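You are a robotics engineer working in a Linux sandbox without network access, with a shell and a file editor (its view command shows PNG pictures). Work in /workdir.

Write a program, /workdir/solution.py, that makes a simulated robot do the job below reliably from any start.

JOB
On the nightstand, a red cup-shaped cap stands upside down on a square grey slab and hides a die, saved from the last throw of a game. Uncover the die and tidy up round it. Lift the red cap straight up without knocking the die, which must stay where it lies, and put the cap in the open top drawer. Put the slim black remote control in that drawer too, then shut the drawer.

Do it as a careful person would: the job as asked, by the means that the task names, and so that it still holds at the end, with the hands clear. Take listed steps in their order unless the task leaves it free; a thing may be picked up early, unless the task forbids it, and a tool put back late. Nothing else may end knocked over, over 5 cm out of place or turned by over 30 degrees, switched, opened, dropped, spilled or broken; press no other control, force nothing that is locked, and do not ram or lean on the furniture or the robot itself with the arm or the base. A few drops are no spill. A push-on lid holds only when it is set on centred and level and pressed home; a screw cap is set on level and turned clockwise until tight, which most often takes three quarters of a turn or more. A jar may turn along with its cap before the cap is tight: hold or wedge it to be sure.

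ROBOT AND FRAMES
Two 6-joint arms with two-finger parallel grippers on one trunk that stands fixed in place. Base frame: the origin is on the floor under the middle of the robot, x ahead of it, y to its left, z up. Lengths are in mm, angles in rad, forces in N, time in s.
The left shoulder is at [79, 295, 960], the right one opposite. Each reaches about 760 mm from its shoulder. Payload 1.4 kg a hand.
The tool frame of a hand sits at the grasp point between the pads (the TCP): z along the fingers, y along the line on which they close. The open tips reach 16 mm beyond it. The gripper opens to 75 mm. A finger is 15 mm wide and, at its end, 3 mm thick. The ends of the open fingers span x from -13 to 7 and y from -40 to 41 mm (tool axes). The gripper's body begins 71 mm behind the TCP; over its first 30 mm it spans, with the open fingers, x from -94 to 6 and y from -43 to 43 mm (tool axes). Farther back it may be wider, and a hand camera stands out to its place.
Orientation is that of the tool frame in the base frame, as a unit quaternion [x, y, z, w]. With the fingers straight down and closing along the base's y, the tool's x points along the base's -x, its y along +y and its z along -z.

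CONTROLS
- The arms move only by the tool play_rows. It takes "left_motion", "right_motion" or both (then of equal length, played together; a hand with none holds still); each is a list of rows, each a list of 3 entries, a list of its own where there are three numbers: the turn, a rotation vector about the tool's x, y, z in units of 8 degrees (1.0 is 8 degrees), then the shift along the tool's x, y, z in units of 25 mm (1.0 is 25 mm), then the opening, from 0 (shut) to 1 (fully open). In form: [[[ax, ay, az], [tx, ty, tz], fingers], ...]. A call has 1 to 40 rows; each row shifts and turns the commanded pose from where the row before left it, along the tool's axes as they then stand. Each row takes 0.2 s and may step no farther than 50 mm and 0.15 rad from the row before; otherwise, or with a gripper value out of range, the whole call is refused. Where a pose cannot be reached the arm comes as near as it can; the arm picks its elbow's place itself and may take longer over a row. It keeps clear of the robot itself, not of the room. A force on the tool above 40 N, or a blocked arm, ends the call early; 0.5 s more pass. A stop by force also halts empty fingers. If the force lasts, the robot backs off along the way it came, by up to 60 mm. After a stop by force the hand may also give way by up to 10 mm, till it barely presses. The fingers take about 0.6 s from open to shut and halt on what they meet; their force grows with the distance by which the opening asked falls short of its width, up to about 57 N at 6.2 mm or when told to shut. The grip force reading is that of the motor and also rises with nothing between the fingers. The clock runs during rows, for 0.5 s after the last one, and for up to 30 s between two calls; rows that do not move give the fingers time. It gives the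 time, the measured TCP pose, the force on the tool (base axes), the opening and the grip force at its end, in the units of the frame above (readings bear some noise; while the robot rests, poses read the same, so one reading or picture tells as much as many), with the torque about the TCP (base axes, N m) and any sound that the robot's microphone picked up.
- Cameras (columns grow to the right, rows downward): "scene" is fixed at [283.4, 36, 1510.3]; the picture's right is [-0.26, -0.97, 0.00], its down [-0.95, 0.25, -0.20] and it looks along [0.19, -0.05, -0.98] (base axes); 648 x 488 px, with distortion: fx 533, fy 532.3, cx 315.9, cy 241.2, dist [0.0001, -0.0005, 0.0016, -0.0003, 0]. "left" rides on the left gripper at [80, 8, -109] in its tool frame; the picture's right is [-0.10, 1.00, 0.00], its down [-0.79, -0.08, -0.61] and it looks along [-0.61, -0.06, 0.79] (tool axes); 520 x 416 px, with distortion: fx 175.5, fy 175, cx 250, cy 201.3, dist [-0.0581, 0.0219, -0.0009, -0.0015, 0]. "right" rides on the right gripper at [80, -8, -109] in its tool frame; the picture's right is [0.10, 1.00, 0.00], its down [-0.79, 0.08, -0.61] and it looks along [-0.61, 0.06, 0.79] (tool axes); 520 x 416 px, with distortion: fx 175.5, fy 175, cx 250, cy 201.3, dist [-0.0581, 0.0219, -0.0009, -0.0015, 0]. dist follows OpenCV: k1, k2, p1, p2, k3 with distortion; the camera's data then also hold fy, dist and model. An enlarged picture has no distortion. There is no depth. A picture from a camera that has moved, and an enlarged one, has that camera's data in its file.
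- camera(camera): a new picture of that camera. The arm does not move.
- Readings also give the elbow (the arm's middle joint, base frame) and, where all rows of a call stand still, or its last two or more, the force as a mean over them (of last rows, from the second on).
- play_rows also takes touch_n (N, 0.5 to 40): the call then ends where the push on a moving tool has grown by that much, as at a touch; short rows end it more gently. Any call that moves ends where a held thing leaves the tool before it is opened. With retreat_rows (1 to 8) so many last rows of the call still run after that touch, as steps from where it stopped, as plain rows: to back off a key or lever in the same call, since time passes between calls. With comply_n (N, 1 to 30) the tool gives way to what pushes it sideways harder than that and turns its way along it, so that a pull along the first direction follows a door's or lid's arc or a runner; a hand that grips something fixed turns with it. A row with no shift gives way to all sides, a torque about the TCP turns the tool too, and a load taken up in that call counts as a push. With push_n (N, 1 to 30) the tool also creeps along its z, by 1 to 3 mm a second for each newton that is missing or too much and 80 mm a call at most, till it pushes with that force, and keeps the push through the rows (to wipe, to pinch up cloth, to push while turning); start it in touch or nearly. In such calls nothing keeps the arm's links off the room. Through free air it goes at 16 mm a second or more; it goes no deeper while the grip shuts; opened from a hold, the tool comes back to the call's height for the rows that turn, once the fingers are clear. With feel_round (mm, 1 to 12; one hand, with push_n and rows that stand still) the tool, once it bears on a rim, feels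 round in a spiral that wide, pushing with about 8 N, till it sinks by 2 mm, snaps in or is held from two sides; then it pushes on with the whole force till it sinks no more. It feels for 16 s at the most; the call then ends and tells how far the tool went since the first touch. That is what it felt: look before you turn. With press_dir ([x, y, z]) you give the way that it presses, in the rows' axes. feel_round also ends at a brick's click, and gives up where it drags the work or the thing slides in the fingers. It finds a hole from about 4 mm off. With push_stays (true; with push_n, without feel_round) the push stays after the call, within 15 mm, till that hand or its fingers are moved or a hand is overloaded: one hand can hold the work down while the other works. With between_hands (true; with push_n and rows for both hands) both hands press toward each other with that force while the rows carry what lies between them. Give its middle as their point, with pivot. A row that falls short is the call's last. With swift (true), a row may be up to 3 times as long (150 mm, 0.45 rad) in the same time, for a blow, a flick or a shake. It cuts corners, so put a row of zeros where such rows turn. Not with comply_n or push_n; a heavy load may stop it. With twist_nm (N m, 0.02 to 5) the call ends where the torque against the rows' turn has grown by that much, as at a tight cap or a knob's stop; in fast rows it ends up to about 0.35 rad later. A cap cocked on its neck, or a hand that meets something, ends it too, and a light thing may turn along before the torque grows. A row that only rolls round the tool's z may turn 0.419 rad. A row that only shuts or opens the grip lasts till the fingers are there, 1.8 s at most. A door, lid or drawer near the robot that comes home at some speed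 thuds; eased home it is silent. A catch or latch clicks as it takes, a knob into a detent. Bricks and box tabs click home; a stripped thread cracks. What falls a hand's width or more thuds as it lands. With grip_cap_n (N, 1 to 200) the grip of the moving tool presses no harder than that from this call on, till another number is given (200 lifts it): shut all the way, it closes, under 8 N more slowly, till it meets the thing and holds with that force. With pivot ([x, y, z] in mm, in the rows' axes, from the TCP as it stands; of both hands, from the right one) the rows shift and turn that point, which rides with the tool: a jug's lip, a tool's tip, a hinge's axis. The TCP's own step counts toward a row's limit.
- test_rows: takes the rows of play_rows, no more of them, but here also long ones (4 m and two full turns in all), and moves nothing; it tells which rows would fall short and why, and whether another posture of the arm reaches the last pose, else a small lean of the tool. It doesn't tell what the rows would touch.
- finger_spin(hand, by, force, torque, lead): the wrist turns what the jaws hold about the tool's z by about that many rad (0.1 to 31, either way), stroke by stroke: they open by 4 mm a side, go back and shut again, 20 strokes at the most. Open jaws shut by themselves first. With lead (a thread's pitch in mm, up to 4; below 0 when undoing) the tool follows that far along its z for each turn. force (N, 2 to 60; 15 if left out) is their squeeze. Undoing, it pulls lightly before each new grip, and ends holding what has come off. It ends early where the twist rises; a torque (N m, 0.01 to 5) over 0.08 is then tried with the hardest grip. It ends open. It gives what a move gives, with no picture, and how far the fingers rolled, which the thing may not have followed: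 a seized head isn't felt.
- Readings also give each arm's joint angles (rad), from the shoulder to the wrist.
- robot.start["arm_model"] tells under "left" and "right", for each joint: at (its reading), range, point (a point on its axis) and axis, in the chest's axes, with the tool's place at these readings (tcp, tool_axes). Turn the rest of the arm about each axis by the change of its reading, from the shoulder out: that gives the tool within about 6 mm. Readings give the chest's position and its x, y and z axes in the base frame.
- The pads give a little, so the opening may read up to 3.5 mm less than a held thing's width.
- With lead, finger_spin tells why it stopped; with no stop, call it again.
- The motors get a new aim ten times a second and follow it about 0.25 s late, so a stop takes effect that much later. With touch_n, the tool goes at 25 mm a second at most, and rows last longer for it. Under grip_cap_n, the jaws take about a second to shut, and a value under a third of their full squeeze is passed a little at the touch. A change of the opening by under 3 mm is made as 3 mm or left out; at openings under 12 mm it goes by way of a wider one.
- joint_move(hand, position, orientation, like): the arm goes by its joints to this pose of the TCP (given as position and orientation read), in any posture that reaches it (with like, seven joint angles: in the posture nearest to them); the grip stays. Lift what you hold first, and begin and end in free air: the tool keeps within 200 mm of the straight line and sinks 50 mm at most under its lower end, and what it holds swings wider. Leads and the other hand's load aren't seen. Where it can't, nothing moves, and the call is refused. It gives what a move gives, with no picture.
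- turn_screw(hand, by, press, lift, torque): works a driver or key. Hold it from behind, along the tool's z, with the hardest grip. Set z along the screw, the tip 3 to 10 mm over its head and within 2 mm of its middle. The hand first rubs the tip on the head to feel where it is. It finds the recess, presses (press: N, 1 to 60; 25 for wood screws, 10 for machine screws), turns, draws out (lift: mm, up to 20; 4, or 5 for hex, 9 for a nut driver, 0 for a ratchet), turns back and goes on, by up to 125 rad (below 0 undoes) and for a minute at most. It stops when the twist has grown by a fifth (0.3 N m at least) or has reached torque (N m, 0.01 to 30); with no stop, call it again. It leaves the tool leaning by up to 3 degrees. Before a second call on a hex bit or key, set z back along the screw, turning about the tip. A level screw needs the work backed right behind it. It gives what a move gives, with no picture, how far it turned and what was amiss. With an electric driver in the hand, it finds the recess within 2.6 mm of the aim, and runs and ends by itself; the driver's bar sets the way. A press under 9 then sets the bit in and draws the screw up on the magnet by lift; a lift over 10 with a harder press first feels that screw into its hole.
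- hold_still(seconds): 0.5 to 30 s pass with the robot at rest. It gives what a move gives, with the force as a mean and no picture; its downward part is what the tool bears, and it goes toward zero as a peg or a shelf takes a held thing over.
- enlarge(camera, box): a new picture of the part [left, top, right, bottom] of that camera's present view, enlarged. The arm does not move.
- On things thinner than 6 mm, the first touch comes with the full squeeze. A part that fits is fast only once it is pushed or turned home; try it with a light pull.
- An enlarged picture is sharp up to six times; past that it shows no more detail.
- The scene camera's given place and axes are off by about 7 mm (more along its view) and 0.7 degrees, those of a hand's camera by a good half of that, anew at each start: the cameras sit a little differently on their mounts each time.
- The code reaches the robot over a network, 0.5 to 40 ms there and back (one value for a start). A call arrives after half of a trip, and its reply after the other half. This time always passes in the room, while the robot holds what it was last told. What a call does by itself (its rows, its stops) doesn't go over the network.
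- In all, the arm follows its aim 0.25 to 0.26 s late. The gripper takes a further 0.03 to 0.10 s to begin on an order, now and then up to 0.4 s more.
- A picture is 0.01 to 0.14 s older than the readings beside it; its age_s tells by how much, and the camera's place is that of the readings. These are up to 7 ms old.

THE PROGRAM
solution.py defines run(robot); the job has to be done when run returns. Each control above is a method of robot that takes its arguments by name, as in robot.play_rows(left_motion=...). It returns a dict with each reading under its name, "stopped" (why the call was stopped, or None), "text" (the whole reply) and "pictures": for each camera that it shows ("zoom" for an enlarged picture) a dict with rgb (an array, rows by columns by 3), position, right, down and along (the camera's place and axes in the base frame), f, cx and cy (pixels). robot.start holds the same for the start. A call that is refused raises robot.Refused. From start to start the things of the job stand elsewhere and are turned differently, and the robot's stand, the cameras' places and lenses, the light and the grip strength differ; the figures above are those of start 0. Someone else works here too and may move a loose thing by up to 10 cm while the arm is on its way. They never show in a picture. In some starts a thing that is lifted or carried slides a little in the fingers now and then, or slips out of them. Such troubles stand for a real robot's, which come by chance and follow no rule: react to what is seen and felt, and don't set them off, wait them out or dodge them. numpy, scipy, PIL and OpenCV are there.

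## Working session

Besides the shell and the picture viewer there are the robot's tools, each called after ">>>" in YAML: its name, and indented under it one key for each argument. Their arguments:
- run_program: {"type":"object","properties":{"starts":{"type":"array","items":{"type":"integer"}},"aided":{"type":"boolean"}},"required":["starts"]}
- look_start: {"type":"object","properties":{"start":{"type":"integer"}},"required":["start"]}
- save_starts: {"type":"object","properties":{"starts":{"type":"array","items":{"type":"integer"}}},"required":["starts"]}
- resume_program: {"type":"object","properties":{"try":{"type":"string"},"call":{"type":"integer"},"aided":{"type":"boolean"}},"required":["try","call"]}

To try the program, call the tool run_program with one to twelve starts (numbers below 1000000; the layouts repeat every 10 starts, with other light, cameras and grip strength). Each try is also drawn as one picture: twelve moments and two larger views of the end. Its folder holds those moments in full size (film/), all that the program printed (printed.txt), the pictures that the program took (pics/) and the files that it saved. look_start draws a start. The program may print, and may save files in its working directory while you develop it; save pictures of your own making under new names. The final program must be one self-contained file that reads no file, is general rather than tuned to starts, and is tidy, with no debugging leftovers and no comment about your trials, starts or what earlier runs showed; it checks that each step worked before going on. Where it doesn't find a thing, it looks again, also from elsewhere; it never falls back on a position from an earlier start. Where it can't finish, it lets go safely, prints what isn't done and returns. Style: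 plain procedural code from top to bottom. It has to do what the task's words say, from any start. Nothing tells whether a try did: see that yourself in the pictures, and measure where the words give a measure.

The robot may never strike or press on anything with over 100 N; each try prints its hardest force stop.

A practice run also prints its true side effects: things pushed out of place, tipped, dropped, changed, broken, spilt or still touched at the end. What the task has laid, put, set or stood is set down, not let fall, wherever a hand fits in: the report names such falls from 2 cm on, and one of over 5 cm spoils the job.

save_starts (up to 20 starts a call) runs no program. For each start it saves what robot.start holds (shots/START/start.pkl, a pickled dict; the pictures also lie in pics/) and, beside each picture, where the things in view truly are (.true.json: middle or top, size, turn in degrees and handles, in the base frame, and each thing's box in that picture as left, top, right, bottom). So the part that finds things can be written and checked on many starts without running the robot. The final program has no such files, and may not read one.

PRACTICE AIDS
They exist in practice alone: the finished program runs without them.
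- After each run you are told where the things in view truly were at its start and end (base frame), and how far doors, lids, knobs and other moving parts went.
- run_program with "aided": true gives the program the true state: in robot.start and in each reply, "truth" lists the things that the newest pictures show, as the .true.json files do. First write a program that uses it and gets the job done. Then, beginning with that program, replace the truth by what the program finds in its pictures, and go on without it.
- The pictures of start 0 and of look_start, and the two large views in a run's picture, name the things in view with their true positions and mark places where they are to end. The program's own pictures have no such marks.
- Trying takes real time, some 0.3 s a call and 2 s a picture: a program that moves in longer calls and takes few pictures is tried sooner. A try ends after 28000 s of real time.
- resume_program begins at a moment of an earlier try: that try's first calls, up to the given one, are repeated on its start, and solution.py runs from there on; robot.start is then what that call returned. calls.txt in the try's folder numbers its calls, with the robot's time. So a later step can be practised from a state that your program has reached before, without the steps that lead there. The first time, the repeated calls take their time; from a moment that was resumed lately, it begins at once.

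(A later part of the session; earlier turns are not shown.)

```bash
cd /workdir && cat dev/p4.py
```

```text
# ---------------------------------------------------------------- moving an arm

FRICTION = np.array([3, 13, 5, 3, 3, 3]) * 1e-3
NEAR_ENOUGH = np.array([1, 1.5, 2, 3, 4, 6]) * 1e-3
BLOCKED = 0.06
FULL_OPENING = 75.0


def tool_reading(arm, reply):
    return (np.array(reply[arm.name + "_position"], float),
            Rotation.from_quat(reply[arm.name + "_orientation"]).as_matrix())


def take_readings(arm, reply):
    a = np.delete(reply[arm.name + "_joint angles"], 2)
    arm.q = np.array([-arm.side * a[0], a[1], a[2], a[3], -arm.side * (a[4] - np.pi / 2), -arm.side * a[5]])
    arm.width = reply[arm.name + "_grip_width"]
    arm.report = reply["text"]
    arm.force = np.array(reply[arm.name + "_wrist_force"])  # dbg
    [dbg("SOUND", reply["t"], l) for l in reply["text"].split("\n") if "heard" in l]  # dbg


def make_arm(robot, name):
    """An arm's state: what it reads and was last told, and what is known of its errors."""
    arm = SimpleNamespace(name=name, side=SIDES[name], offsets=np.zeros(6), shift=np.zeros(3), sightings=[],
                          opening=FULL_OPENING, mount_score=0.0, parked=False, parked_boxes=[])
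    take_readings(arm, robot.start)
    arm.aim = arm.q
    view, (place, axes) = make_view(robot.start["pictures"][name]), tool_reading(arm, robot.start)
    arm.stated_mount = arm.mount = (view.place - place) @ axes
    arm.mount_axes = axes.T @ view.axes
    return arm


def play(world, arm, path, **options):
    """Lead an arm through a list of joint angles, one row each; False if it was cut short."""
    arm.parked = False
    # At the end of its reach the arm stays a little bent, with the hand on the same line from the shoulder.
    bend = [max(0.32 - q[2], 2 * (q[1] - JOINT_HIGH[1] + 0.01), 0) for q in path]
    path = np.clip(path + np.outer(bend, [0, -0.5, 1, -0.5, 0, 0]), JOINT_LOW + 0.01, JOINT_HIGH - 0.01)
    for first in range(0, len(path), 40):
        part = np.vstack([arm.aim, path[first:first + 40]])
        places, axes = links(arm.side, part)[3:]
        turns = np.degrees(Rotation.from_matrix(np.swapaxes(axes[:-1], 1, 2) @ axes[1:]).as_rotvec()) / 8
        shifts = np.einsum("nji,nj->ni", axes[:-1], np.diff(places, axis=0)) / 25
        rows = [[a, b, float(arm.opening / FULL_OPENING)] for a, b in zip(turns.tolist(), shifts.tolist())]
        try:
            reply = world.robot.play_rows(**{arm.name + "_motion": rows}, **options)
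        except world.robot.Refused:
            dbg("CUT refused")  # dbg
            return False
        take_readings(arm, reply)
        if reply["stopped"] or "out of reach" in reply["text"]:
            dbg("CUT", reply["t"], reply["stopped"], "" if reply["stopped"] else reply["text"][-200:].replace("\n", " "))  # dbg
            arm.aim = arm.q
            return False
        arm.aim = part[-1]
    return True


def between(arm, start, end, step):
    """Joint angles from start to end, at most about step mm of the tool's way apart."""
    way = np.linalg.norm(np.diff(links(arm.side, np.linspace(start, end, 9))[3], axis=0), axis=1).sum()
    count = int(max(way / step, np.abs(end - start).sum() / 0.09)) + 1
    return np.linspace(start, end, count + 1)[1:]


def travel(world, arm, place, axes, step=22):
    """Go by the joints to a pose in free air, round by a higher or farther one if the direct way is tight."""
    goal = solve(arm, place, axes)[0]
    middle, middle_axes = true_pose(arm, (arm.aim + goal) / 2)
    detours = [solve(arm, middle + offset, middle_axes) for offset in grid([0, 50, 100], [0], [0, 50, 100])[1:]]
    paths = [between(arm, arm.aim, goal, step)] + [
        np.vstack([between(arm, arm.aim, via, step), between(arm, via, goal, step)])
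        for via, room in detours if room > 0]
    low = min(place[2], true_pose(arm, arm.aim)[0][2]) - 5
    rooms = [min(room_round(world, arm, path, arm.opening, walls(world)).min(),
                 20 + true_pose(arm, path)[0][:, 2].min() - low, 20) for path in paths]
    dbg("travel", arm.name, "path", int(np.argmax(rooms)), "room", max(rooms))  # dbg
    return play(world, arm, np.vstack([paths[int(np.argmax(rooms))], goal]))


def creep(world, arm, place, axes, step=5):
    """One move toward a pose. Each joint is first led through its friction, and keeps the lead it needed."""
    error = solve(arm, place, axes)[0] - arm.q
    moving, way, lead = np.abs(error) > NEAR_ENOUGH, np.sign(error), arm.aim - arm.q
    start = arm.q + np.where(moving, way * np.maximum(way * lead, FRICTION), lead)
    return play(world, arm, np.vstack([between(arm, arm.aim, start, 40),
                                       between(arm, start, start + moving * error, step)]))


def glide(world, arm, place, axes, stride=45, step=12):
    """Go to a pose along a straight line, with a correction after every stride."""
    start = true_pose(arm, arm.q)[0]
    count = int(np.linalg.norm(place - start) / stride) + 1
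    return all(creep(world, arm, stop, axes, step) for stop in np.linspace(start, place, count + 1)[1:])


def settle(world, arm, place, axes, within=1.5):
    for _ in range(4):
        if np.linalg.norm(true_pose(arm, arm.q)[0] - place) < within or not creep(world, arm, place, axes):
            break
    dbg("settle", true_pose(arm, arm.q)[0] - place, "lead", (arm.aim - arm.q) * 1e3)  # dbg
    return np.linalg.norm(true_pose(arm, arm.q)[0] - place)


def set_fingers(world, arm, opening, **options):
    arm.opening = opening
    play(world, arm, [arm.aim] * 6, **options)


def rise_to(world, arm, height):
    place, axes = true_pose(arm, arm.q)
    if place[2] < height - 5:
        glide(world, arm, np.r_[place[:2], height], axes, stride=70, step=20)


def choose_parking(world, arm):
    """Choose where an arm waits: clear of the furniture, and hiding as little as can be from the scene camera."""
    swing, out = grid(np.radians(np.arange(0, 76, 15)), [220, 290]).T
    places = np.c_[SHOULDER[0] + out * np.cos(swing), arm.side * (SHOULDER[1] + out * np.sin(swing)),
                   np.full(len(out), 900)]
    postures = joint_angles(arm.side, places, tool_axes(arm.side * swing, 0.0))[0]
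    centres, radii = arm_balls(arm, postures, FULL_OPENING)
    centres, radii = np.hstack([centres, links(arm.side, postures)[0][:, None]]), np.r_[radii, 55]
    across = np.arange(-240, 241, 40)
    rays = outof(world.stand, np.vstack([grid(np.arange(0, 361, 40), across, [TOP]),
                                         grid(np.arange(-240, 0, 40), across, [FLOOR, RIM])])) - world.scene.place
    rays /= np.linalg.norm(rays, axis=1, keepdims=True)
    gaps = np.linalg.norm(np.cross((centres - world.scene.place)[:, :, None], rays), axis=-1) - radii[:, None]
    hidden = np.clip(1 - gaps.min(1) / 40, 0, 1).mean(1)
    room = room_round(world, arm, postures, FULL_OPENING, walls(world))
    best = (hidden + 0.01 * swing + out / 20000 + np.maximum(60 - room, 0) / 100).argmin()
    dbg("parking", arm.name, places[best], "hidden", hidden[best], hidden[0], "room", room[best])  # dbg
    arm.parking, arm.parked = postures[best], False
    arm.parked_boxes = [np.c_[(centres[best] - radii[:, None]).min(0), (centres[best] + radii[:, None]).max(0)].ravel()]


def park(world, arm):
    """Bring an arm to its parking place; the move by the joints makes sure of what it was last told."""
    if arm.parked:
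        return
    place, axes = links(arm.side, arm.parking)[3:]
    travel(world, arm, *true_pose(arm, arm.parking), step=35)
    try:
        take_readings(arm, world.robot.joint_move(hand=arm.name, position=place.tolist(),
                                                  orientation=Rotation.from_matrix(axes).as_quat().tolist()))
    except world.robot.Refused:
        dbg("CUT joint_move refused")  # dbg
        return
    arm.aim, arm.parked = arm.parking, True


# ---------------------------------------------------------------- looking

SEEN_ENOUGH = 0.5
FINGER_EDGES = [(12, 2.5, -5), (8, 3.0, -10), (4, 3.7, -12), (0, 4.4, -16.7), (-5, 5.3, -20), (-10, 6.2, -23.5),
                (-15, 7.4, -26.4), (-20, 9.4, -29.8), (-25, 11.5, -33)]


def find_mount(world, arm):
    """Correct the hand camera's place on the hand by where it sees the open fingers."""
    view = make_view(world.robot.enlarge(camera=arm.name, box=[165, 140, 340, 280])["pictures"]["zoom"])
    view = altered(view, place=arm.stated_mount, axes=arm.mount_axes)
    half = arm.width / 2
    outline = np.array([row for s in (1, -1) for z, thick, back in FINGER_EDGES
                        for row in ([7, s * (half + thick), 0, s, z, z, 1], [back, s * half, 0, -s, z, z, 1])])
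    darkness = -2 * np.log(cv2.GaussianBlur(view.rgb[..., 0], (0, 0), 1.0) + 15)
    best = np.zeros(4)
    for step, reach in ((2, 2.5), (0.6, 1.2), (0.2, 0.6)):
        tries = best + step * grid(range(-5, 6), range(-5, 6), range(-5, 6), [0])
        scores = contrast(view, darkness, outline, tries, reach) - 1e-4 * (tries ** 2).sum(1)
        best = tries[scores.argmax()]
    dbg("mount", arm.name, best[:3], scores.max())  # dbg
    if scores.max() > max(arm.mount_score, 0.3):
        arm.mount, arm.mount_score = arm.stated_mount - best[:3], scores.max()


def learn_errors(arm):
    """Fit joint offsets and a shift to the hand's sightings; the newest counts most."""
    readings, places, axes = map(np.array, zip(*arm.sightings[-8:]))
    axes = axes @ arm.mount_axes.T
    places = places - axes @ arm.mount
    weights = np.r_[np.full(len(readings) - 1, 0.25), 1][:, None]

    def misses(x):
        place, tool = links(arm.side, readings + x[3:])[3:]
        twist = Rotation.from_matrix(tool @ np.swapaxes(axes, 1, 2)).as_rotvec()
        return np.r_[(weights * np.c_[(place + x[:3] - places) / 0.7, twist / 0.005]).ravel(),
                     x / [12, 12, 12, 0.015, 0.015, 0.02, 0.05, 0.05, 0.05]]

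    before = true_pose(arm, arm.q)  # dbg
    x = least_squares(misses, np.r_[arm.shift, arm.offsets], x_scale=[1] * 3 + [0.003] * 6).x
    arm.shift, arm.offsets = x[:3], x[3:]
    dbg("look", arm.name, locate.info[:2], "surprise", places[-1] - before[0], np.degrees(Rotation.from_matrix(axes[-1] @ before[1].T).as_rotvec()), "shift", arm.shift, "offs", np.degrees(arm.offsets))  # dbg


def hand_view(world, arm, match=True):
    """A picture from a hand; where it shows enough of the top, it also tells where the hand truly is."""
    place, axes = true_pose(arm, arm.q)
    view = altered(make_view(world.robot.camera(camera=arm.name)["pictures"][arm.name]),
                   place=place + axes @ arm.mount, axes=axes @ arm.mount_axes)
    if not match:
        return view
    located = locate(world, view, (16, 6, 3) if arm.sightings else (45, 20, 8, 3))
    if located is None or arm.sightings and np.linalg.norm(located.place - view.place) > 25:
        dbg("look", arm.name, "no match")  # dbg
        return view
    arm.sightings.append((arm.q, located.place, located.axes))
    learn_errors(arm)
    return located


def scene_view(world, corners):
    """The scene camera's enlarged picture of the space between some corners of the nightstand's frame."""
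    pixels = project(world.scene, outof(world.stand, corners))
    size = np.array(world.scene.rgb.shape[1::-1])
    low, high = np.clip(pixels.min(0) - 5, 0, size), np.clip(pixels.max(0) + 5, 0, size)
    return make_view(world.robot.enlarge(camera="scene", box=[int(x) for x in (*low, *high)])["pictures"]["zoom"])


def view_of_top(world):
    return scene_view(world, grid([0, 400], [-TOP_HALF, TOP_HALF], [TOP]))


def view_of_drawer(world):
    return scene_view(world, grid([-300, 0], [-OUTER_HALF, OUTER_HALF], [FLOOR, PANEL_TOP]))


def lookout(world, arm, target):
    """Bring a hand to where its camera sees a place of the nightstand's frame, and take a picture."""
    spots = outof(world.stand, grid(np.arange(-250, 301, 25), np.arange(-250, 251, 25), [765]))
    heading = np.arctan2(spots[:, 1] - arm.side * SHOULDER[1], spots[:, 0] - SHOULDER[0])
    axes = tool_axes(heading, np.radians(15))
    seen = spots + 40 * turn(2, heading)[:, :, 0]
    cost = np.linalg.norm(into(world.stand, seen)[:, :2] - target, axis=1)
    best = np.where(room_at(world, arm, spots, axes, FULL_OPENING, walls(world)) > 30, cost, np.inf).argmin()
    arm.opening = FULL_OPENING
    travel(world, arm, spots[best], axes[best], step=35)
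    if arm.mount_score < 0.7:
        find_mount(world, arm)
    return hand_view(world, arm)


def find_on(world, view, thing, height, near=None):
    """A thing with its likeliest pose at this height, on the top or in the drawer, and with that pose's score."""
    yaws = [0] if thing.round else np.radians(np.arange(0, 180, 10))
    depths = np.arange(0, 450, 10) if height >= TOP else np.arange(SHUT_FACE - world.opening + FRONT_THICK, 10, 10)
    half = TOP_HALF if height >= TOP else INNER_HALF
    seeds = grid(depths, np.arange(-half, half, 10), [height], yaws)
    seeds[:, :3] = outof(world.stand, seeds[:, :3])
    if near is not None:
        seeds = grid(np.arange(-20, 21, 10), np.arange(-20, 21, 10), [0], yaws) + [*near[:2], height, 0]
    feature = thing.feature(view.rgb)
    pose, score = fit_outline(view, feature, thing.outline, seeds, 10, 0 if thing.round else 0.17)
    if near is None:
        score = min(score, *(0.15 + contrast(view, feature, side, pose[None], 3)[0]
                             for side in np.split(thing.outline, 2)))
    score > 0.45 and dbg("find", thing.name + ("-edge" if thing.width < 20 else ""), into(world.stand, pose[:3]), "yaw", np.degrees(pose[3]) % 180, "score", score)  # dbg
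    return altered(thing, pose=pose, score=score)


def best_find(world, thing, views, near=None):
    """The best fit in some views, each given with a height. What has slipped may lie in another posture."""
    postures = POSTURES[thing.name] if thing.name in world.slipped else [thing]
    finds = [find_on(world, view, posture, height, near) for posture in postures for view, height in views]
    return max(finds, key=lambda found: found.score + 0.1 * (found.height == thing.height))


def follow_slab(world, view):
    """Look for the slab round where it last was."""
    seeds = grid(np.arange(-110, 111, 10), np.arange(-110, 111, 10), [0], np.radians(np.arange(0, 90, 10)))
    seeds += [*world.slab.pose[:2], TOP, 0]
    pose, score = fit_outline(view, light_greyness_of(view.rgb), SLAB.outline, seeds, 10, 0.17)
    dbg("slab", into(world.stand, pose[:3]), score)  # dbg
    if score > SEEN_ENOUGH:
        world.slab.pose = pose


def on_slab(world, cap):
    """Whether the cap is on the slab, as it is until the slab has first been seen."""
    return world.slab is None or np.abs(into(world.slab.pose, cap.pose[:3])[:2]).max() < 45


def in_drawer(thing):
    return thing.pose[2] < TOP


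def find_thing(world, thing, top_view, drawer_view):
    found = best_find(world, thing, [(top_view, TOP), (drawer_view, FLOOR)])
    if thing.name == "cap" and not in_drawer(found) and on_slab(world, found):
        found = find_on(world, top_view, thing, TOP + SLAB_HEIGHT)
    return found if found.score > SEEN_ENOUGH else None


def whereabouts(world, thing, views):
    """A thing as the survey's views show it; failing that, as a hand sees it, or the scene camera past that hand."""
    found = find_thing(world, thing, *views)
    for target, arm in itertools.product(([200, 80], [-110, 0], [200, -100]), world.arms):
        if found:
            break
        view = lookout(world, arm, target)
        found = (find_thing(world, thing, view, view)
                 or find_thing(world, thing, view_of_top(world), view_of_drawer(world)))
        park(world, arm)
    if not found:
        raise Unfinished(f"the {thing.name} is nowhere to be seen")
    return found


def survey(world):
    """With the hands parked, note the drawer's opening and what stands on the top and lies in the drawer."""
    for arm in world.arms:
        park(world, arm)
    top_view, drawer_view = view_of_top(world), view_of_drawer(world)
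    world.opening = find_opening(drawer_view, world.stand) or world.opening
    world.grain, world.seen = grain_of(top_view, top_points(world.stand, TOP))
    world.clutter = things_on_top(world, top_view)
    world.packets, coins = things_in_drawer(world, drawer_view)
    world.coins = make_layer(coins, FLOOR)
    if world.slab:
        follow_slab(world, top_view)
    dbg("survey opening", world.opening)  # dbg
    return top_view, drawer_view


def set_layers(world, thing, others):
    """What a hand has to keep clear of while it moves this thing."""
    cap = world.things["cap"]
    die = footprint(world, cap, -8) if on_slab(world, cap) else footprint(world, world.slab, -15)
    world.layers = [make_layer(world.clutter & ~footprint(world, thing, 0.6 * thing.height), TOP + 20),
                    make_layer(world.packets & ~footprint(world, thing, 25), FLOOR + 18),
                    make_layer(footprint(world, world.slab, 0), TOP + SLAB_HEIGHT),
                    make_layer(die, TOP + SLAB_HEIGHT + 22)]
    world.layers += [make_layer(footprint(world, other, 0), other.pose[2] + other.height) for other in others]


# ---------------------------------------------------------------- the steps of the job

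def find_again(world, view, thing):
    """A thing as a hand sees it, with its heading kept; None if it doesn't lie there as it was thought to."""
    found = best_find(world, thing, [(view, thing.pose[2])], near=thing.pose)
    if found.score < SEEN_ENOUGH:
        return None
    world.things[thing.name] = found
    turned = (found.pose[3] - thing.pose[3] + np.pi / 2) % np.pi - np.pi / 2
    found.pose[3] = thing.pose[3] + turned
    moved = np.linalg.norm(found.pose[:2] - thing.pose[:2])
    dbg("   moved by", found.pose[:2] - thing.pose[:2], np.degrees(turned))  # dbg
    return found if found.height == thing.height and moved < 18 and abs(turned) < 0.15 else None


def holds(arm, thing):
    return arm.opening == 0 and thing.width - 9 < arm.width < thing.width + 6


def lower_to_rest(world, arm, place, axes):
    """Lower a hand till it or its load is borne, and tell how far above the expected place that is."""
    held_back, touching = 0.0, arm.aim
    for _ in range(70):
        height = true_pose(arm, arm.q)[0][2]
        if not creep(world, arm, np.r_[place[:2], height - 4], axes):
            break
        if not held_back:
            touching = arm.aim
        above = true_pose(arm, arm.q)[0][2] - place[2]
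        sunk = height - place[2] - above
        held_back = held_back + 4 - sunk if sunk < 2 else 0.0
        dbg("   lower", true_pose(arm, arm.q)[0] - place, "held", held_back, "F", arm.force)  # dbg
        if held_back > (7 if above < 6 else 20):
            play(world, arm, between(arm, arm.aim, touching, 8))
            break
    return true_pose(arm, arm.q)[0][2] - place[2]


def take(world, thing, move):
    """Shut the fingers on a thing, with two more looks on the way down; False if it has moved or was missed."""
    arm = move.arm
    place, axes = grasp_pose(thing, thing.pose, move.grip, move.take)
    room = room_round(world, arm, solve(arm, place, axes)[0], thing.opening, walls(world))
    arm.opening = min(thing.opening + np.clip(room - 12, 0, 14), FULL_OPENING)
    if not travel(world, arm, place + (HOVER - thing.pose[2]) * UP, axes):
        return False
    for rise in (thing.height / 2 + 24, 5):
        thing = find_again(world, hand_view(world, arm), thing)
        if not thing:
            return False
        place, axes = grasp_pose(thing, thing.pose, move.grip, move.take)
        if not glide(world, arm, place + rise * UP, axes, stride=25, step=8):
            return False
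    if thing.held_at:
        # Arriving from below leaves every joint ready to go on upward, so that the lift starts straight.
        creep(world, arm, place - 4 * UP, axes)
        settle(world, arm, place, axes)
    else:
        lower_to_rest(world, arm, place, axes)
    miss = true_pose(arm, arm.q)[0] - place
    if np.linalg.norm(miss[:2]) > 9 or miss[2] > 8 or np.abs(arm.aim - arm.q).max() > BLOCKED:
        dbg("MISS", miss, (arm.aim - arm.q) * 1e3)  # dbg
        return False
    dbg("lead at grip", (arm.aim - arm.q) * 1e3); hand_view(world, arm, match=False)  # dbg
    set_fingers(world, arm, 0.0, grip_cap_n=thing.squeeze)
    dbg("gripped", arm.width, true_pose(arm, arm.q)[0] - place)  # dbg
    move.axes, move.higher = axes, true_pose(arm, arm.q)[0][2] - place[2]
    return holds(arm, thing)


def lift(world, thing, move):
    """Raise a held thing straight up, in small steps at first."""
    arm, axes = move.arm, move.axes
    start = true_pose(arm, arm.q)[0]
    for rise in (3, 6, 10, 15, 22, 30, 40) if thing.round else (4, 9, 16, 30):
        if not (creep(world, arm, start + rise * UP, axes) and holds(arm, thing)):
            return
        dbg("   lift", true_pose(arm, arm.q)[0] - start, arm.width)  # dbg
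    glide(world, arm, start + (CARRY - thing.pose[2]) * UP, axes)


def put_down(world, thing, move):
    """Carry a held thing to its spot and lower it till it rests; False if it is lost or can't be got there."""
    arm = move.arm
    place, axes = grasp_pose(thing, move.goal, move.grip, move.leave)
    place = place + move.higher * UP
    above = place + (CARRY - move.goal[2]) * UP
    rise_to(world, arm, above[2])
    if not (holds(arm, thing) and travel(world, arm, above, axes, step=18) and holds(arm, thing)):
        return False
    hand_view(world, arm)
    settle(world, arm, above, axes, within=3)
    if not (holds(arm, thing) and glide(world, arm, place + 14 * UP, axes) and holds(arm, thing)):
        return False
    return lower_to_rest(world, arm, place, axes) < 25


def set_down(world, thing, move):
    """Set a held thing on its spot or, if the way there is barred, on another; False if it slips out."""
    for _ in range(3):
        if holds(move.arm, thing) and put_down(world, thing, move):
            return True
        if not holds(move.arm, thing):
            return False
        dbg("PUT DOWN FAILED", move.arm.width)  # dbg
        world.barred.append(move.goal)
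        move = plan_rest(world, thing, move)
    lower_to_rest(world, move.arm, *true_pose(move.arm, move.arm.q))
    return True


def let_go(world, arm, thing):
    """Open the fingers just enough, draw the hand straight up and park it."""
    if arm.opening < thing.opening:
        set_fingers(world, arm, thing.opening - 3, grip_cap_n=200)
    place, axes = true_pose(arm, arm.q)
    for rise in (6, 16, 32):
        creep(world, arm, place + rise * UP, axes)
    rise_to(world, arm, HOVER + (25 if place[2] > TOP else -15))
    park(world, arm)


def next_move(world, thing, views):
    if thing.name == "remote":
        set_layers(world, thing, [world.things["cap"]])
        return plan_move(world, thing, None)
    remote = whereabouts(world, world.things["remote"], views)
    set_layers(world, remote, [])
    later = plan_routes(world, remote)[:2]
    set_layers(world, thing, [])
    return plan_move(world, thing, later)


def stow(world, name):
    """Bring a thing into the drawer, move by move, with a fresh look before each move and after the last.

    What has fallen in may lie askew or on top of something, so it is laid anew if a hand can get at it.
    """
    retakes = 0
    for _ in range(16):
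        views = survey(world)
        thing = world.things[name] = whereabouts(world, world.things[name], views)
        move = next_move(world, thing, views) if retakes or not in_drawer(thing) else None
        if not move:
            if in_drawer(thing):
                return
            raise Unfinished(f"no hand can bring the {name} into the drawer")
        retakes -= in_drawer(thing)
        if take(world, thing, move):
            lift(world, thing, move)
            retakes = 0 if set_down(world, thing, move) else 2
            if retakes:
                print(f"The {name} slipped out of the fingers.")
                world.slipped.add(name)
        let_go(world, move.arm, thing)
    raise Unfinished(f"the {name} could not be brought into the drawer")


def push_drawer(world, stroke):
    """Make one stroke. The last one ends with a slow push against the drawer's stop, firm unless it was heard."""
    arm, axes, inward = stroke.arm, stroke.axes, stroke.inward

    def way_left():
        return (stroke.place - true_pose(arm, arm.q)[0]) @ inward

    def joints_at(left):
        return solve(arm, stroke.place - left * inward, axes)[0]

    entry = stroke.place - (world.opening + (0 if stroke.opening else STAND_OFF)) * inward
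    arm.opening = STRADDLE_WIDE if stroke.opening else 0.0
    if travel(world, arm, entry + stroke.rise, axes, step=30) and glide(world, arm, entry, axes):
        if stroke.opening:
            set_fingers(world, arm, stroke.opening)
        held_back, home, left, going = 0.0, False, way_left(), True
        while going and held_back < (12 if home else 40 if left < 5 else 70) and left > (stroke.stop or -40) + 3:
            stride = 6 if held_back else np.clip(left - (stroke.stop or 30), 6, 30)
            going = play(world, arm, between(arm, arm.aim, arm.aim + joints_at(left - stride) - joints_at(left), 5))
            gained, left = left - way_left(), way_left()
            held_back = held_back + stride - gained if gained < 0.5 * stride else 0.0
            home = home or left < 25 and "heard" in arm.report
            dbg("   push left", left, "off", into(world.stand, true_pose(arm, arm.q)[0])[1:] - into(world.stand, stroke.place)[1:], "F", -arm.force @ inward, held_back, home)  # dbg
        world.opening = min(world.opening, max(left, 0.0))
        play(world, arm, between(arm, arm.aim, joints_at(left + (0 if stroke.opening else 10)), 8))
        if not stroke.opening:
            glide(world, arm, stroke.place - (left + STAND_OFF + 10) * inward, axes)
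    rise_to(world, arm, (stroke.place + stroke.rise)[2])
    park(world, arm)


def shut_drawer(world):
    world.layers = [make_layer(world.clutter, TOP + 40)]
    for _ in range(5):
        stroke = plan_stroke(world)
        dbg("stroke", stroke.arm.name, stroke.opening, "from", world.opening, "to", stroke.stop, "uvz", into(world.stand, stroke.place), "z", turn(2, -world.stand[3]) @ stroke.axes[:, 2] * 10, "room", stroke.room)  # dbg
        push_drawer(world, stroke)
        seen = find_opening(view_of_drawer(world), world.stand)
        dbg("opening felt", world.opening, "seen", seen)  # dbg
        if seen is not None and seen > 70:
            world.opening = seen
        elif world.opening < 12:
            return
    raise Unfinished("the drawer is not shut")


def get_bearings(world):
    """Find the nightstand, again with the arms out of the way; then let each hand find out where it truly is."""
    world.scene = make_view(world.robot.start["pictures"]["scene"])
    for attempt in range(3):
        stand, score = find_nightstand(world.scene)
        opening = find_opening(world.scene, stand)
        dbg("stand", stand[:2], np.degrees(stand[3]), score, "opening", opening)  # dbg
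        world.stand, world.opening = stand, opening or 0.0
        if attempt and score > 0.2 and opening:
            break
        for arm in world.arms:
            choose_parking(world, arm)
            park(world, arm)
        world.scene = make_view(world.robot.camera(camera="scene")["pictures"]["scene"])
    else:
        raise Unfinished("the nightstand with its open drawer was not found")
    views = survey(world)
    for arm in world.arms:
        for target in ([150, 0], [120, 120], [100, -100]):
            lookout(world, arm, target)
            if arm.sightings:
                break
        park(world, arm)
    world.slab = altered(SLAB, pose=whereabouts(world, CAP, views).pose)


def run(robot):
    world = SimpleNamespace(robot=robot, arms=[make_arm(robot, name) for name in SIDES], layers=[], barred=[],
                            things={"cap": CAP, "remote": REMOTE}, slab=None, slipped=set())
    steps = ["put the cap in the drawer", "put the remote in the drawer", "shut the drawer"]
    try:
        get_bearings(world)
        for name in ("cap", "remote"):
            stow(world, name)
            steps.pop(0)
        shut_drawer(world)
    except (Unfinished, robot.Refused) as trouble:
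        print(f"Not done: {', '.join(steps)} ({trouble}).")
        for arm in world.arms:
            park(world, arm)
    finally:  # dbg
        open("dbg.txt", "w").write("\n".join(LOG) + "\n")  # dbg
```

```bash
cd /workdir && cat dev/p1.py
```

```text
import itertools
import pickle  # dbg
from types import SimpleNamespace

import cv2
import numpy as np
from scipy.optimize import least_squares
from scipy.spatial.transform import Rotation

# Furniture, in mm. The nightstand's frame has its origin in the middle of the top's front
# edge, its first axis pointing into the nightstand and its second to the left.
TOP, TOP_UNDERSIDE, TOP_DEPTH, TOP_HALF = 600.0, 578.0, 520.0, 259.0
FLOOR, RIM, INNER_HALF, OUTER_HALF = 437.0, 545.0, 202.0, 214.0
PANEL_TOP, PANEL_HALF, PANEL_THICK, FRONT_THICK, SHUT_FACE = 565.0, 244.0, 18.0, 30.0, 22.0
SLAB_HEIGHT = 18.0
CAP_RADIUS, CAP_HEIGHT = 28.5, 52.0
REMOTE_LENGTH, REMOTE_WIDTH, REMOTE_HEIGHT = 140.0, 34.0, 14.0


class Unfinished(Exception):
    """A step of the job can't be done."""

LOG = []  # dbg
def dbg(*a):  # dbg
    LOG.append(" ".join(str(np.round(x, 1).tolist()) if isinstance(x, np.ndarray) else "%.2f" % x if isinstance(x, (float, np.floating)) else str(x) for x in a))  # dbg


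# ---------------------------------------------------------------- geometry

def turn(axis, angle):
    """Rotation matrices about x, y or z (axis 0, 1 or 2), for one angle or many."""
    c, s = np.cos(angle), np.sin(angle)
    i, j = (axis + 1) % 3, (axis + 2) % 3
    R = np.zeros(np.shape(angle) + (3, 3))
    R[..., axis, axis] = 1
    R[..., i, i], R[..., i, j], R[..., j, i], R[..., j, j] = c, -s, s, c
    return R


def grid(*axes):
    return np.stack(np.meshgrid(*axes, indexing="ij"), -1).reshape(-1, len(axes)).astype(float)


def outof(pose, points):
    """Points given in a level frame (x, y, z, yaw), in the base frame."""
    pose, points = np.asarray(pose), np.asarray(points)
    c, s = np.cos(pose[..., 3]), np.sin(pose[..., 3])
    return np.stack([pose[..., 0] + c * points[..., 0] - s * points[..., 1],
                     pose[..., 1] + s * points[..., 0] + c * points[..., 1],
                     pose[..., 2] + points[..., 2]], -1)


def into(pose, points):
    """Points of the base frame, in a level frame (x, y, z, yaw)."""
    return (np.asarray(points) - pose[:3]) @ turn(2, pose[3])


# ---------------------------------------------------------------- pictures

def make_view(picture):
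    u, _, vt = np.linalg.svd(np.array([picture["right"], picture["down"], picture["along"]], float).T)
    return SimpleNamespace(rgb=picture["rgb"].astype(np.float32), place=np.array(picture["position"], float),
                           axes=u @ vt, focal=np.array([picture["f"], picture.get("fy", picture["f"])]),
                           centre=np.array([picture["cx"], picture["cy"]]), dist=picture.get("dist", [0] * 5))


def altered(view, **changes):
    return SimpleNamespace(**{**vars(view), **changes})


def project(view, points):
    """Pixels of base-frame points; those not well in front of the camera fall outside the picture."""
    local = (points - view.place) @ view.axes
    xy = local[..., :2] / np.maximum(local[..., 2:], 1e-3)
    rr = (xy * xy).sum(-1, keepdims=True)
    pixels = view.centre + view.focal * xy * (1 + rr * (view.dist[0] + rr * view.dist[1]))
    return np.where(rr < 4, pixels, -10).astype(np.float32)


def sample(view, image, points):
    """The image at the pixels of points (rows by columns by 3); NaN outside the picture."""
    pixels = project(view, points)
    return cv2.remap(image, pixels, None, cv2.INTER_LINEAR, borderValue=(np.nan,) * 3)


def paleness_of(rgb):
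    """Highest for the drawer's inside, middling for the top and for grey things, lowest for the floor."""
    r, g, b = cv2.split(cv2.GaussianBlur(rgb, (0, 0), 1.0) + 1)
    return 12 * (np.clip(g / r, 0.6, 0.95) - 0.7) * np.clip(((g - b) / r - 0.08) / 0.08, 0, 1)


def redness_of(rgb):
    r, g, b = cv2.split(rgb)
    return (r - 2 * g + b) / 50


def blackness_of(rgb):
    r, _, b = cv2.split(rgb)
    return (b - r) / 70 - 0.9 * np.log(r + 15)


def light_greyness_of(rgb):
    r, _, b = cv2.split(rgb)
    return 2 * np.clip(b / np.nanmedian(r), 0, 1) * np.clip((b / (r + 1) - 0.5) / 0.25, 0, 1)


# ---------------------------------------------------------------- finding things by their outlines

def edge(start, end, low, high, count, sign=1):
    """Samples along an upright face: place, outward normal (to the right of its run), heights, sign."""
    run = np.subtract(end, start)
    normal = np.array([run[1], -run[0]]) / np.hypot(*run)
    return [[*(start + run * k), *normal, low, high, sign] for k in (np.arange(count) + 0.5) / count]


def box_outline(length, width, height, along, across):
    x, y = length / 2, width / 2
    return np.array(edge((-x, -y), (x, -y), 0, height, along) + edge((x, -y), (x, y), 0, height, across)
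                    + edge((x, y), (-x, y), 0, height, along) + edge((-x, y), (-x, -y), 0, height, across))


def round_outline(radius, height):
    return np.array([[radius * np.cos(a), radius * np.sin(a), np.cos(a), np.sin(a), 0, height, 1]
                     for a in np.arange(32) * np.pi / 16])


def contrast(view, feature, outline, poses, reach):
    """For each pose, the share of the outline across which the feature steps as it should."""
    scores = []
    for first in range(0, len(poses), 4000):
        part = poses[first:first + 4000, None]
        points = outof(part, outline[:, [0, 1, 4]])
        normals = outof(part * [0, 0, 0, 1], outline[:, [2, 3, 4]] * [1, 1, 0])
        hidden = ((view.place - points) * normals).sum(-1) < 0
        points[..., 2] += hidden * (outline[:, 5] - outline[:, 4])
        normals[..., 2] = np.where(hidden, 0.7, -0.7) * (outline[:, 5] > outline[:, 4])
        step = sample(view, feature, points - reach * normals) - sample(view, feature, points + reach * normals)
        scores.append(np.nan_to_num(np.tanh(step * outline[:, 6])).mean(1))
    return np.concatenate(scores)


def fit_outline(view, feature, outline, seeds, step, yaw_step):
    """The best pose near any of the seeds and its score, searched from coarse to fine."""
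    moves = grid([0, -1, 1], [0, -1, 1], [0], [0, -1, 1] if yaw_step else [0]) * [1, 1, 1, yaw_step / step]
    poses = seeds[np.argsort(-contrast(view, feature, outline, seeds, step + 2))[:40]]
    while step > 0.2:
        step *= 0.7
        tries = poses[:, None] + step * moves
        scores = contrast(view, feature, outline, tries.reshape(-1, 4), step + 2).reshape(len(poses), -1)
        poses = tries[np.arange(len(poses)), scores.argmax(1)]
    return poses[scores.max(1).argmax()], scores.max()


def find_nightstand(view):
    top = (TOP_UNDERSIDE, TOP)
    outline = np.array(
        edge((0, -TOP_HALF), (400, -TOP_HALF), *top, 12) + edge((400, TOP_HALF), (0, TOP_HALF), *top, 12)
        + edge((0, 180), (0, -180), *top, 20, sign=-1)
        + edge((-200, -OUTER_HALF), (-30, -OUTER_HALF), FLOOR, RIM, 8)
        + edge((-30, OUTER_HALF), (-200, OUTER_HALF), FLOOR, RIM, 8))
    seeds = grid(np.arange(200, 800, 20), np.arange(-450, 450, 20), [0], np.radians(np.arange(-135, 136, 5)))
    paleness = paleness_of(view.rgb)
    r, g, b = cv2.split(cv2.GaussianBlur(view.rgb, (0, 0), 1.0))
    orange = np.clip(((g - b) / np.maximum(r - b, 0.3 * r + 5) - 0.42) / 0.08, 0, 1) * (paleness < 1.5)
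    fill = sum(share(view, colour, seeds, points) for colour, points in (
        (np.clip(paleness - 1, 0, 1), grid([-170, -110, -50], np.linspace(-170, 170, 6), [RIM])),
        (orange, grid([30, 120, 210, 300], np.linspace(-220, 220, 5), [TOP]))))
    near = (np.abs(seeds - seeds[fill.argmax()]) <= [100, 100, 0, 0.45]).all(1)
    return fit_outline(view, paleness, outline, seeds[near], 20, np.radians(5))


def find_opening(view, stand):
    """How far the drawer stands open, by the edge between its pale inside and its front panel."""
    back = SHUT_FACE + PANEL_THICK
    outline = np.array(edge((back, -190), (back, 190), RIM, PANEL_TOP, 30, sign=-1))
    openings = np.arange(0.0, 340.0)
    poses = np.c_[outof(stand, grid(-openings, [0], [0])), np.full(len(openings), stand[3])]
    scores = sum(contrast(view, paleness_of(view.rgb), outline, poses, reach) for reach in (3, 8)) / 2
    return openings[scores.argmax()] if scores.max() > 0.25 else None


def share(view, image, poses, points):
    """For each pose, the image's mean over points that ride with it."""
    return np.concatenate([np.nan_to_num(sample(view, image, outof(poses[first:first + 4000, None], points))).mean(1)
                           for first in range(0, len(poses), 4000)])


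# ---------------------------------------------------------------- where a hand's camera is

def bare_wood(rgb):
    r, g, b = cv2.split(cv2.GaussianBlur(np.nan_to_num(rgb), (0, 0), 1.0) + 1)
    wood = (g > 0.55 * r) & (g - b > 0.1 * r) & (r > 70)
    return cv2.morphologyEx(wood.astype(np.uint8), cv2.MORPH_CLOSE, np.ones((9, 9))) > 0


def top_points(stand, height):
    """The top, millimetre by millimetre, as an image of points."""
    rows, columns = np.arange(TOP_DEPTH), np.arange(-TOP_HALF, TOP_HALF)
    return outof(stand, grid(rows, columns, [height])).reshape(len(rows), len(columns), 3)


def grain_of(view, points):
    """The top's grain as this view shows it, and where it shows it."""
    rgb = sample(view, view.rgb, points)
    blur = ((points - view.place) ** 2).sum(-1) / (view.place[2] - TOP) / view.focal[0]
    seen = cv2.erode((bare_wood(rgb) & (blur < 6)).astype(np.float32), np.ones((9, 9)), borderValue=0)
    light = np.log(np.nan_to_num(rgb[..., 1] + rgb[..., 2]) + 20) * seen
    fine, broad = (cv2.GaussianBlur(light, (0, 0), s) / (cv2.GaussianBlur(seen, (0, 0), s) + 1e-4) for s in (1.3, 6))
    return (fine - broad) * seen, seen


def match_patches(chart, grain, seen, half, span):
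    """Patches of a view's grain found in the chart: their pixel, their shift and its certainty."""
    known = np.pad(chart.grain, span)
    matches = []
    for i, j in itertools.product(*(range(half, size - half, half) for size in grain.shape)):
        patch = np.s_[i - half:i + half + 1, j - half:j + half + 1]
        if (seen[patch] * chart.seen[patch]).mean() < 0.55:
            continue
        fit = cv2.matchTemplate(known[i - half:i + half + 2 * span + 1, j - half:j + half + 2 * span + 1],
                                grain[patch], cv2.TM_CCORR_NORMED)
        a, b = np.unravel_index(fit.argmax(), fit.shape)
        if not 0.45 < fit[a, b] < 1 or min(a, b) == 0 or max(a, b) == 2 * span:
            continue
        n = fit[a - 1:a + 2, b - 1:b + 2].astype(float)
        mixed = (n[0, 2] + n[2, 0] - n[0, 0] - n[2, 2]) / 4
        bend = np.array([[2 * n[1, 1] - n[0, 1] - n[2, 1], mixed], [mixed, 2 * n[1, 1] - n[1, 0] - n[1, 2]]])
        if np.linalg.eigvalsh(bend)[0] > 1e-4:
            peak = np.clip(np.linalg.solve(bend, [n[2, 1] - n[0, 1], n[1, 2] - n[1, 0]]) / 2, -1, 1)
            matches.append(((i, j), peak + [a - span, b - span], np.linalg.cholesky(4 * bend / (1.05 - n[1, 1])).T))
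    return [np.array(column) for column in zip(*matches)]


def shifted(view, change):
    return altered(view, place=view.place + change[:3],
                   axes=Rotation.from_rotvec(change[3:]).as_matrix() @ view.axes)


def locate(chart, view, spans):
    """The view with its place corrected by the grain of the top, or None if they don't match."""
    points = top_points(chart.stand, TOP)
    change = np.zeros(6)
    for span in spans:
        guess = shifted(view, change)
        matches = match_patches(chart, *grain_of(guess, points), 35 if span > 10 else 20, span)
        if not matches or len(matches[0]) < 5:
            return None
        pixels, shifts, certainty = matches
        rays = (points[tuple(pixels.T)] - guess.place) @ guess.axes
        marks = pixels + shifts - [0, TOP_HALF]

        def misses(change):
            moved = shifted(view, change)
            ahead = rays @ moved.axes.T
            hits = into(chart.stand, moved.place + ahead * (TOP - moved.place[2]) / ahead[:, 2:])
            return np.einsum("nij,nj->ni", certainty, hits[:, :2] - marks)

        for slack in (8, 4, 2, 1) if span > 10 else (1, 0.5):
            change = least_squares(lambda x: np.r_[misses(x).ravel(), x[:3] / 30, x[3:] / 0.15], change,
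                                   loss="cauchy", f_scale=slack, x_scale=[1, 1, 1, 0.005, 0.005, 0.005]).x
    good = (np.linalg.norm(misses(change), axis=1) < 1).sum()
    locate.info = (int(good), len(pixels), change)  # dbg
    return shifted(view, change) if good >= max(18, 0.5 * len(pixels)) else None
```

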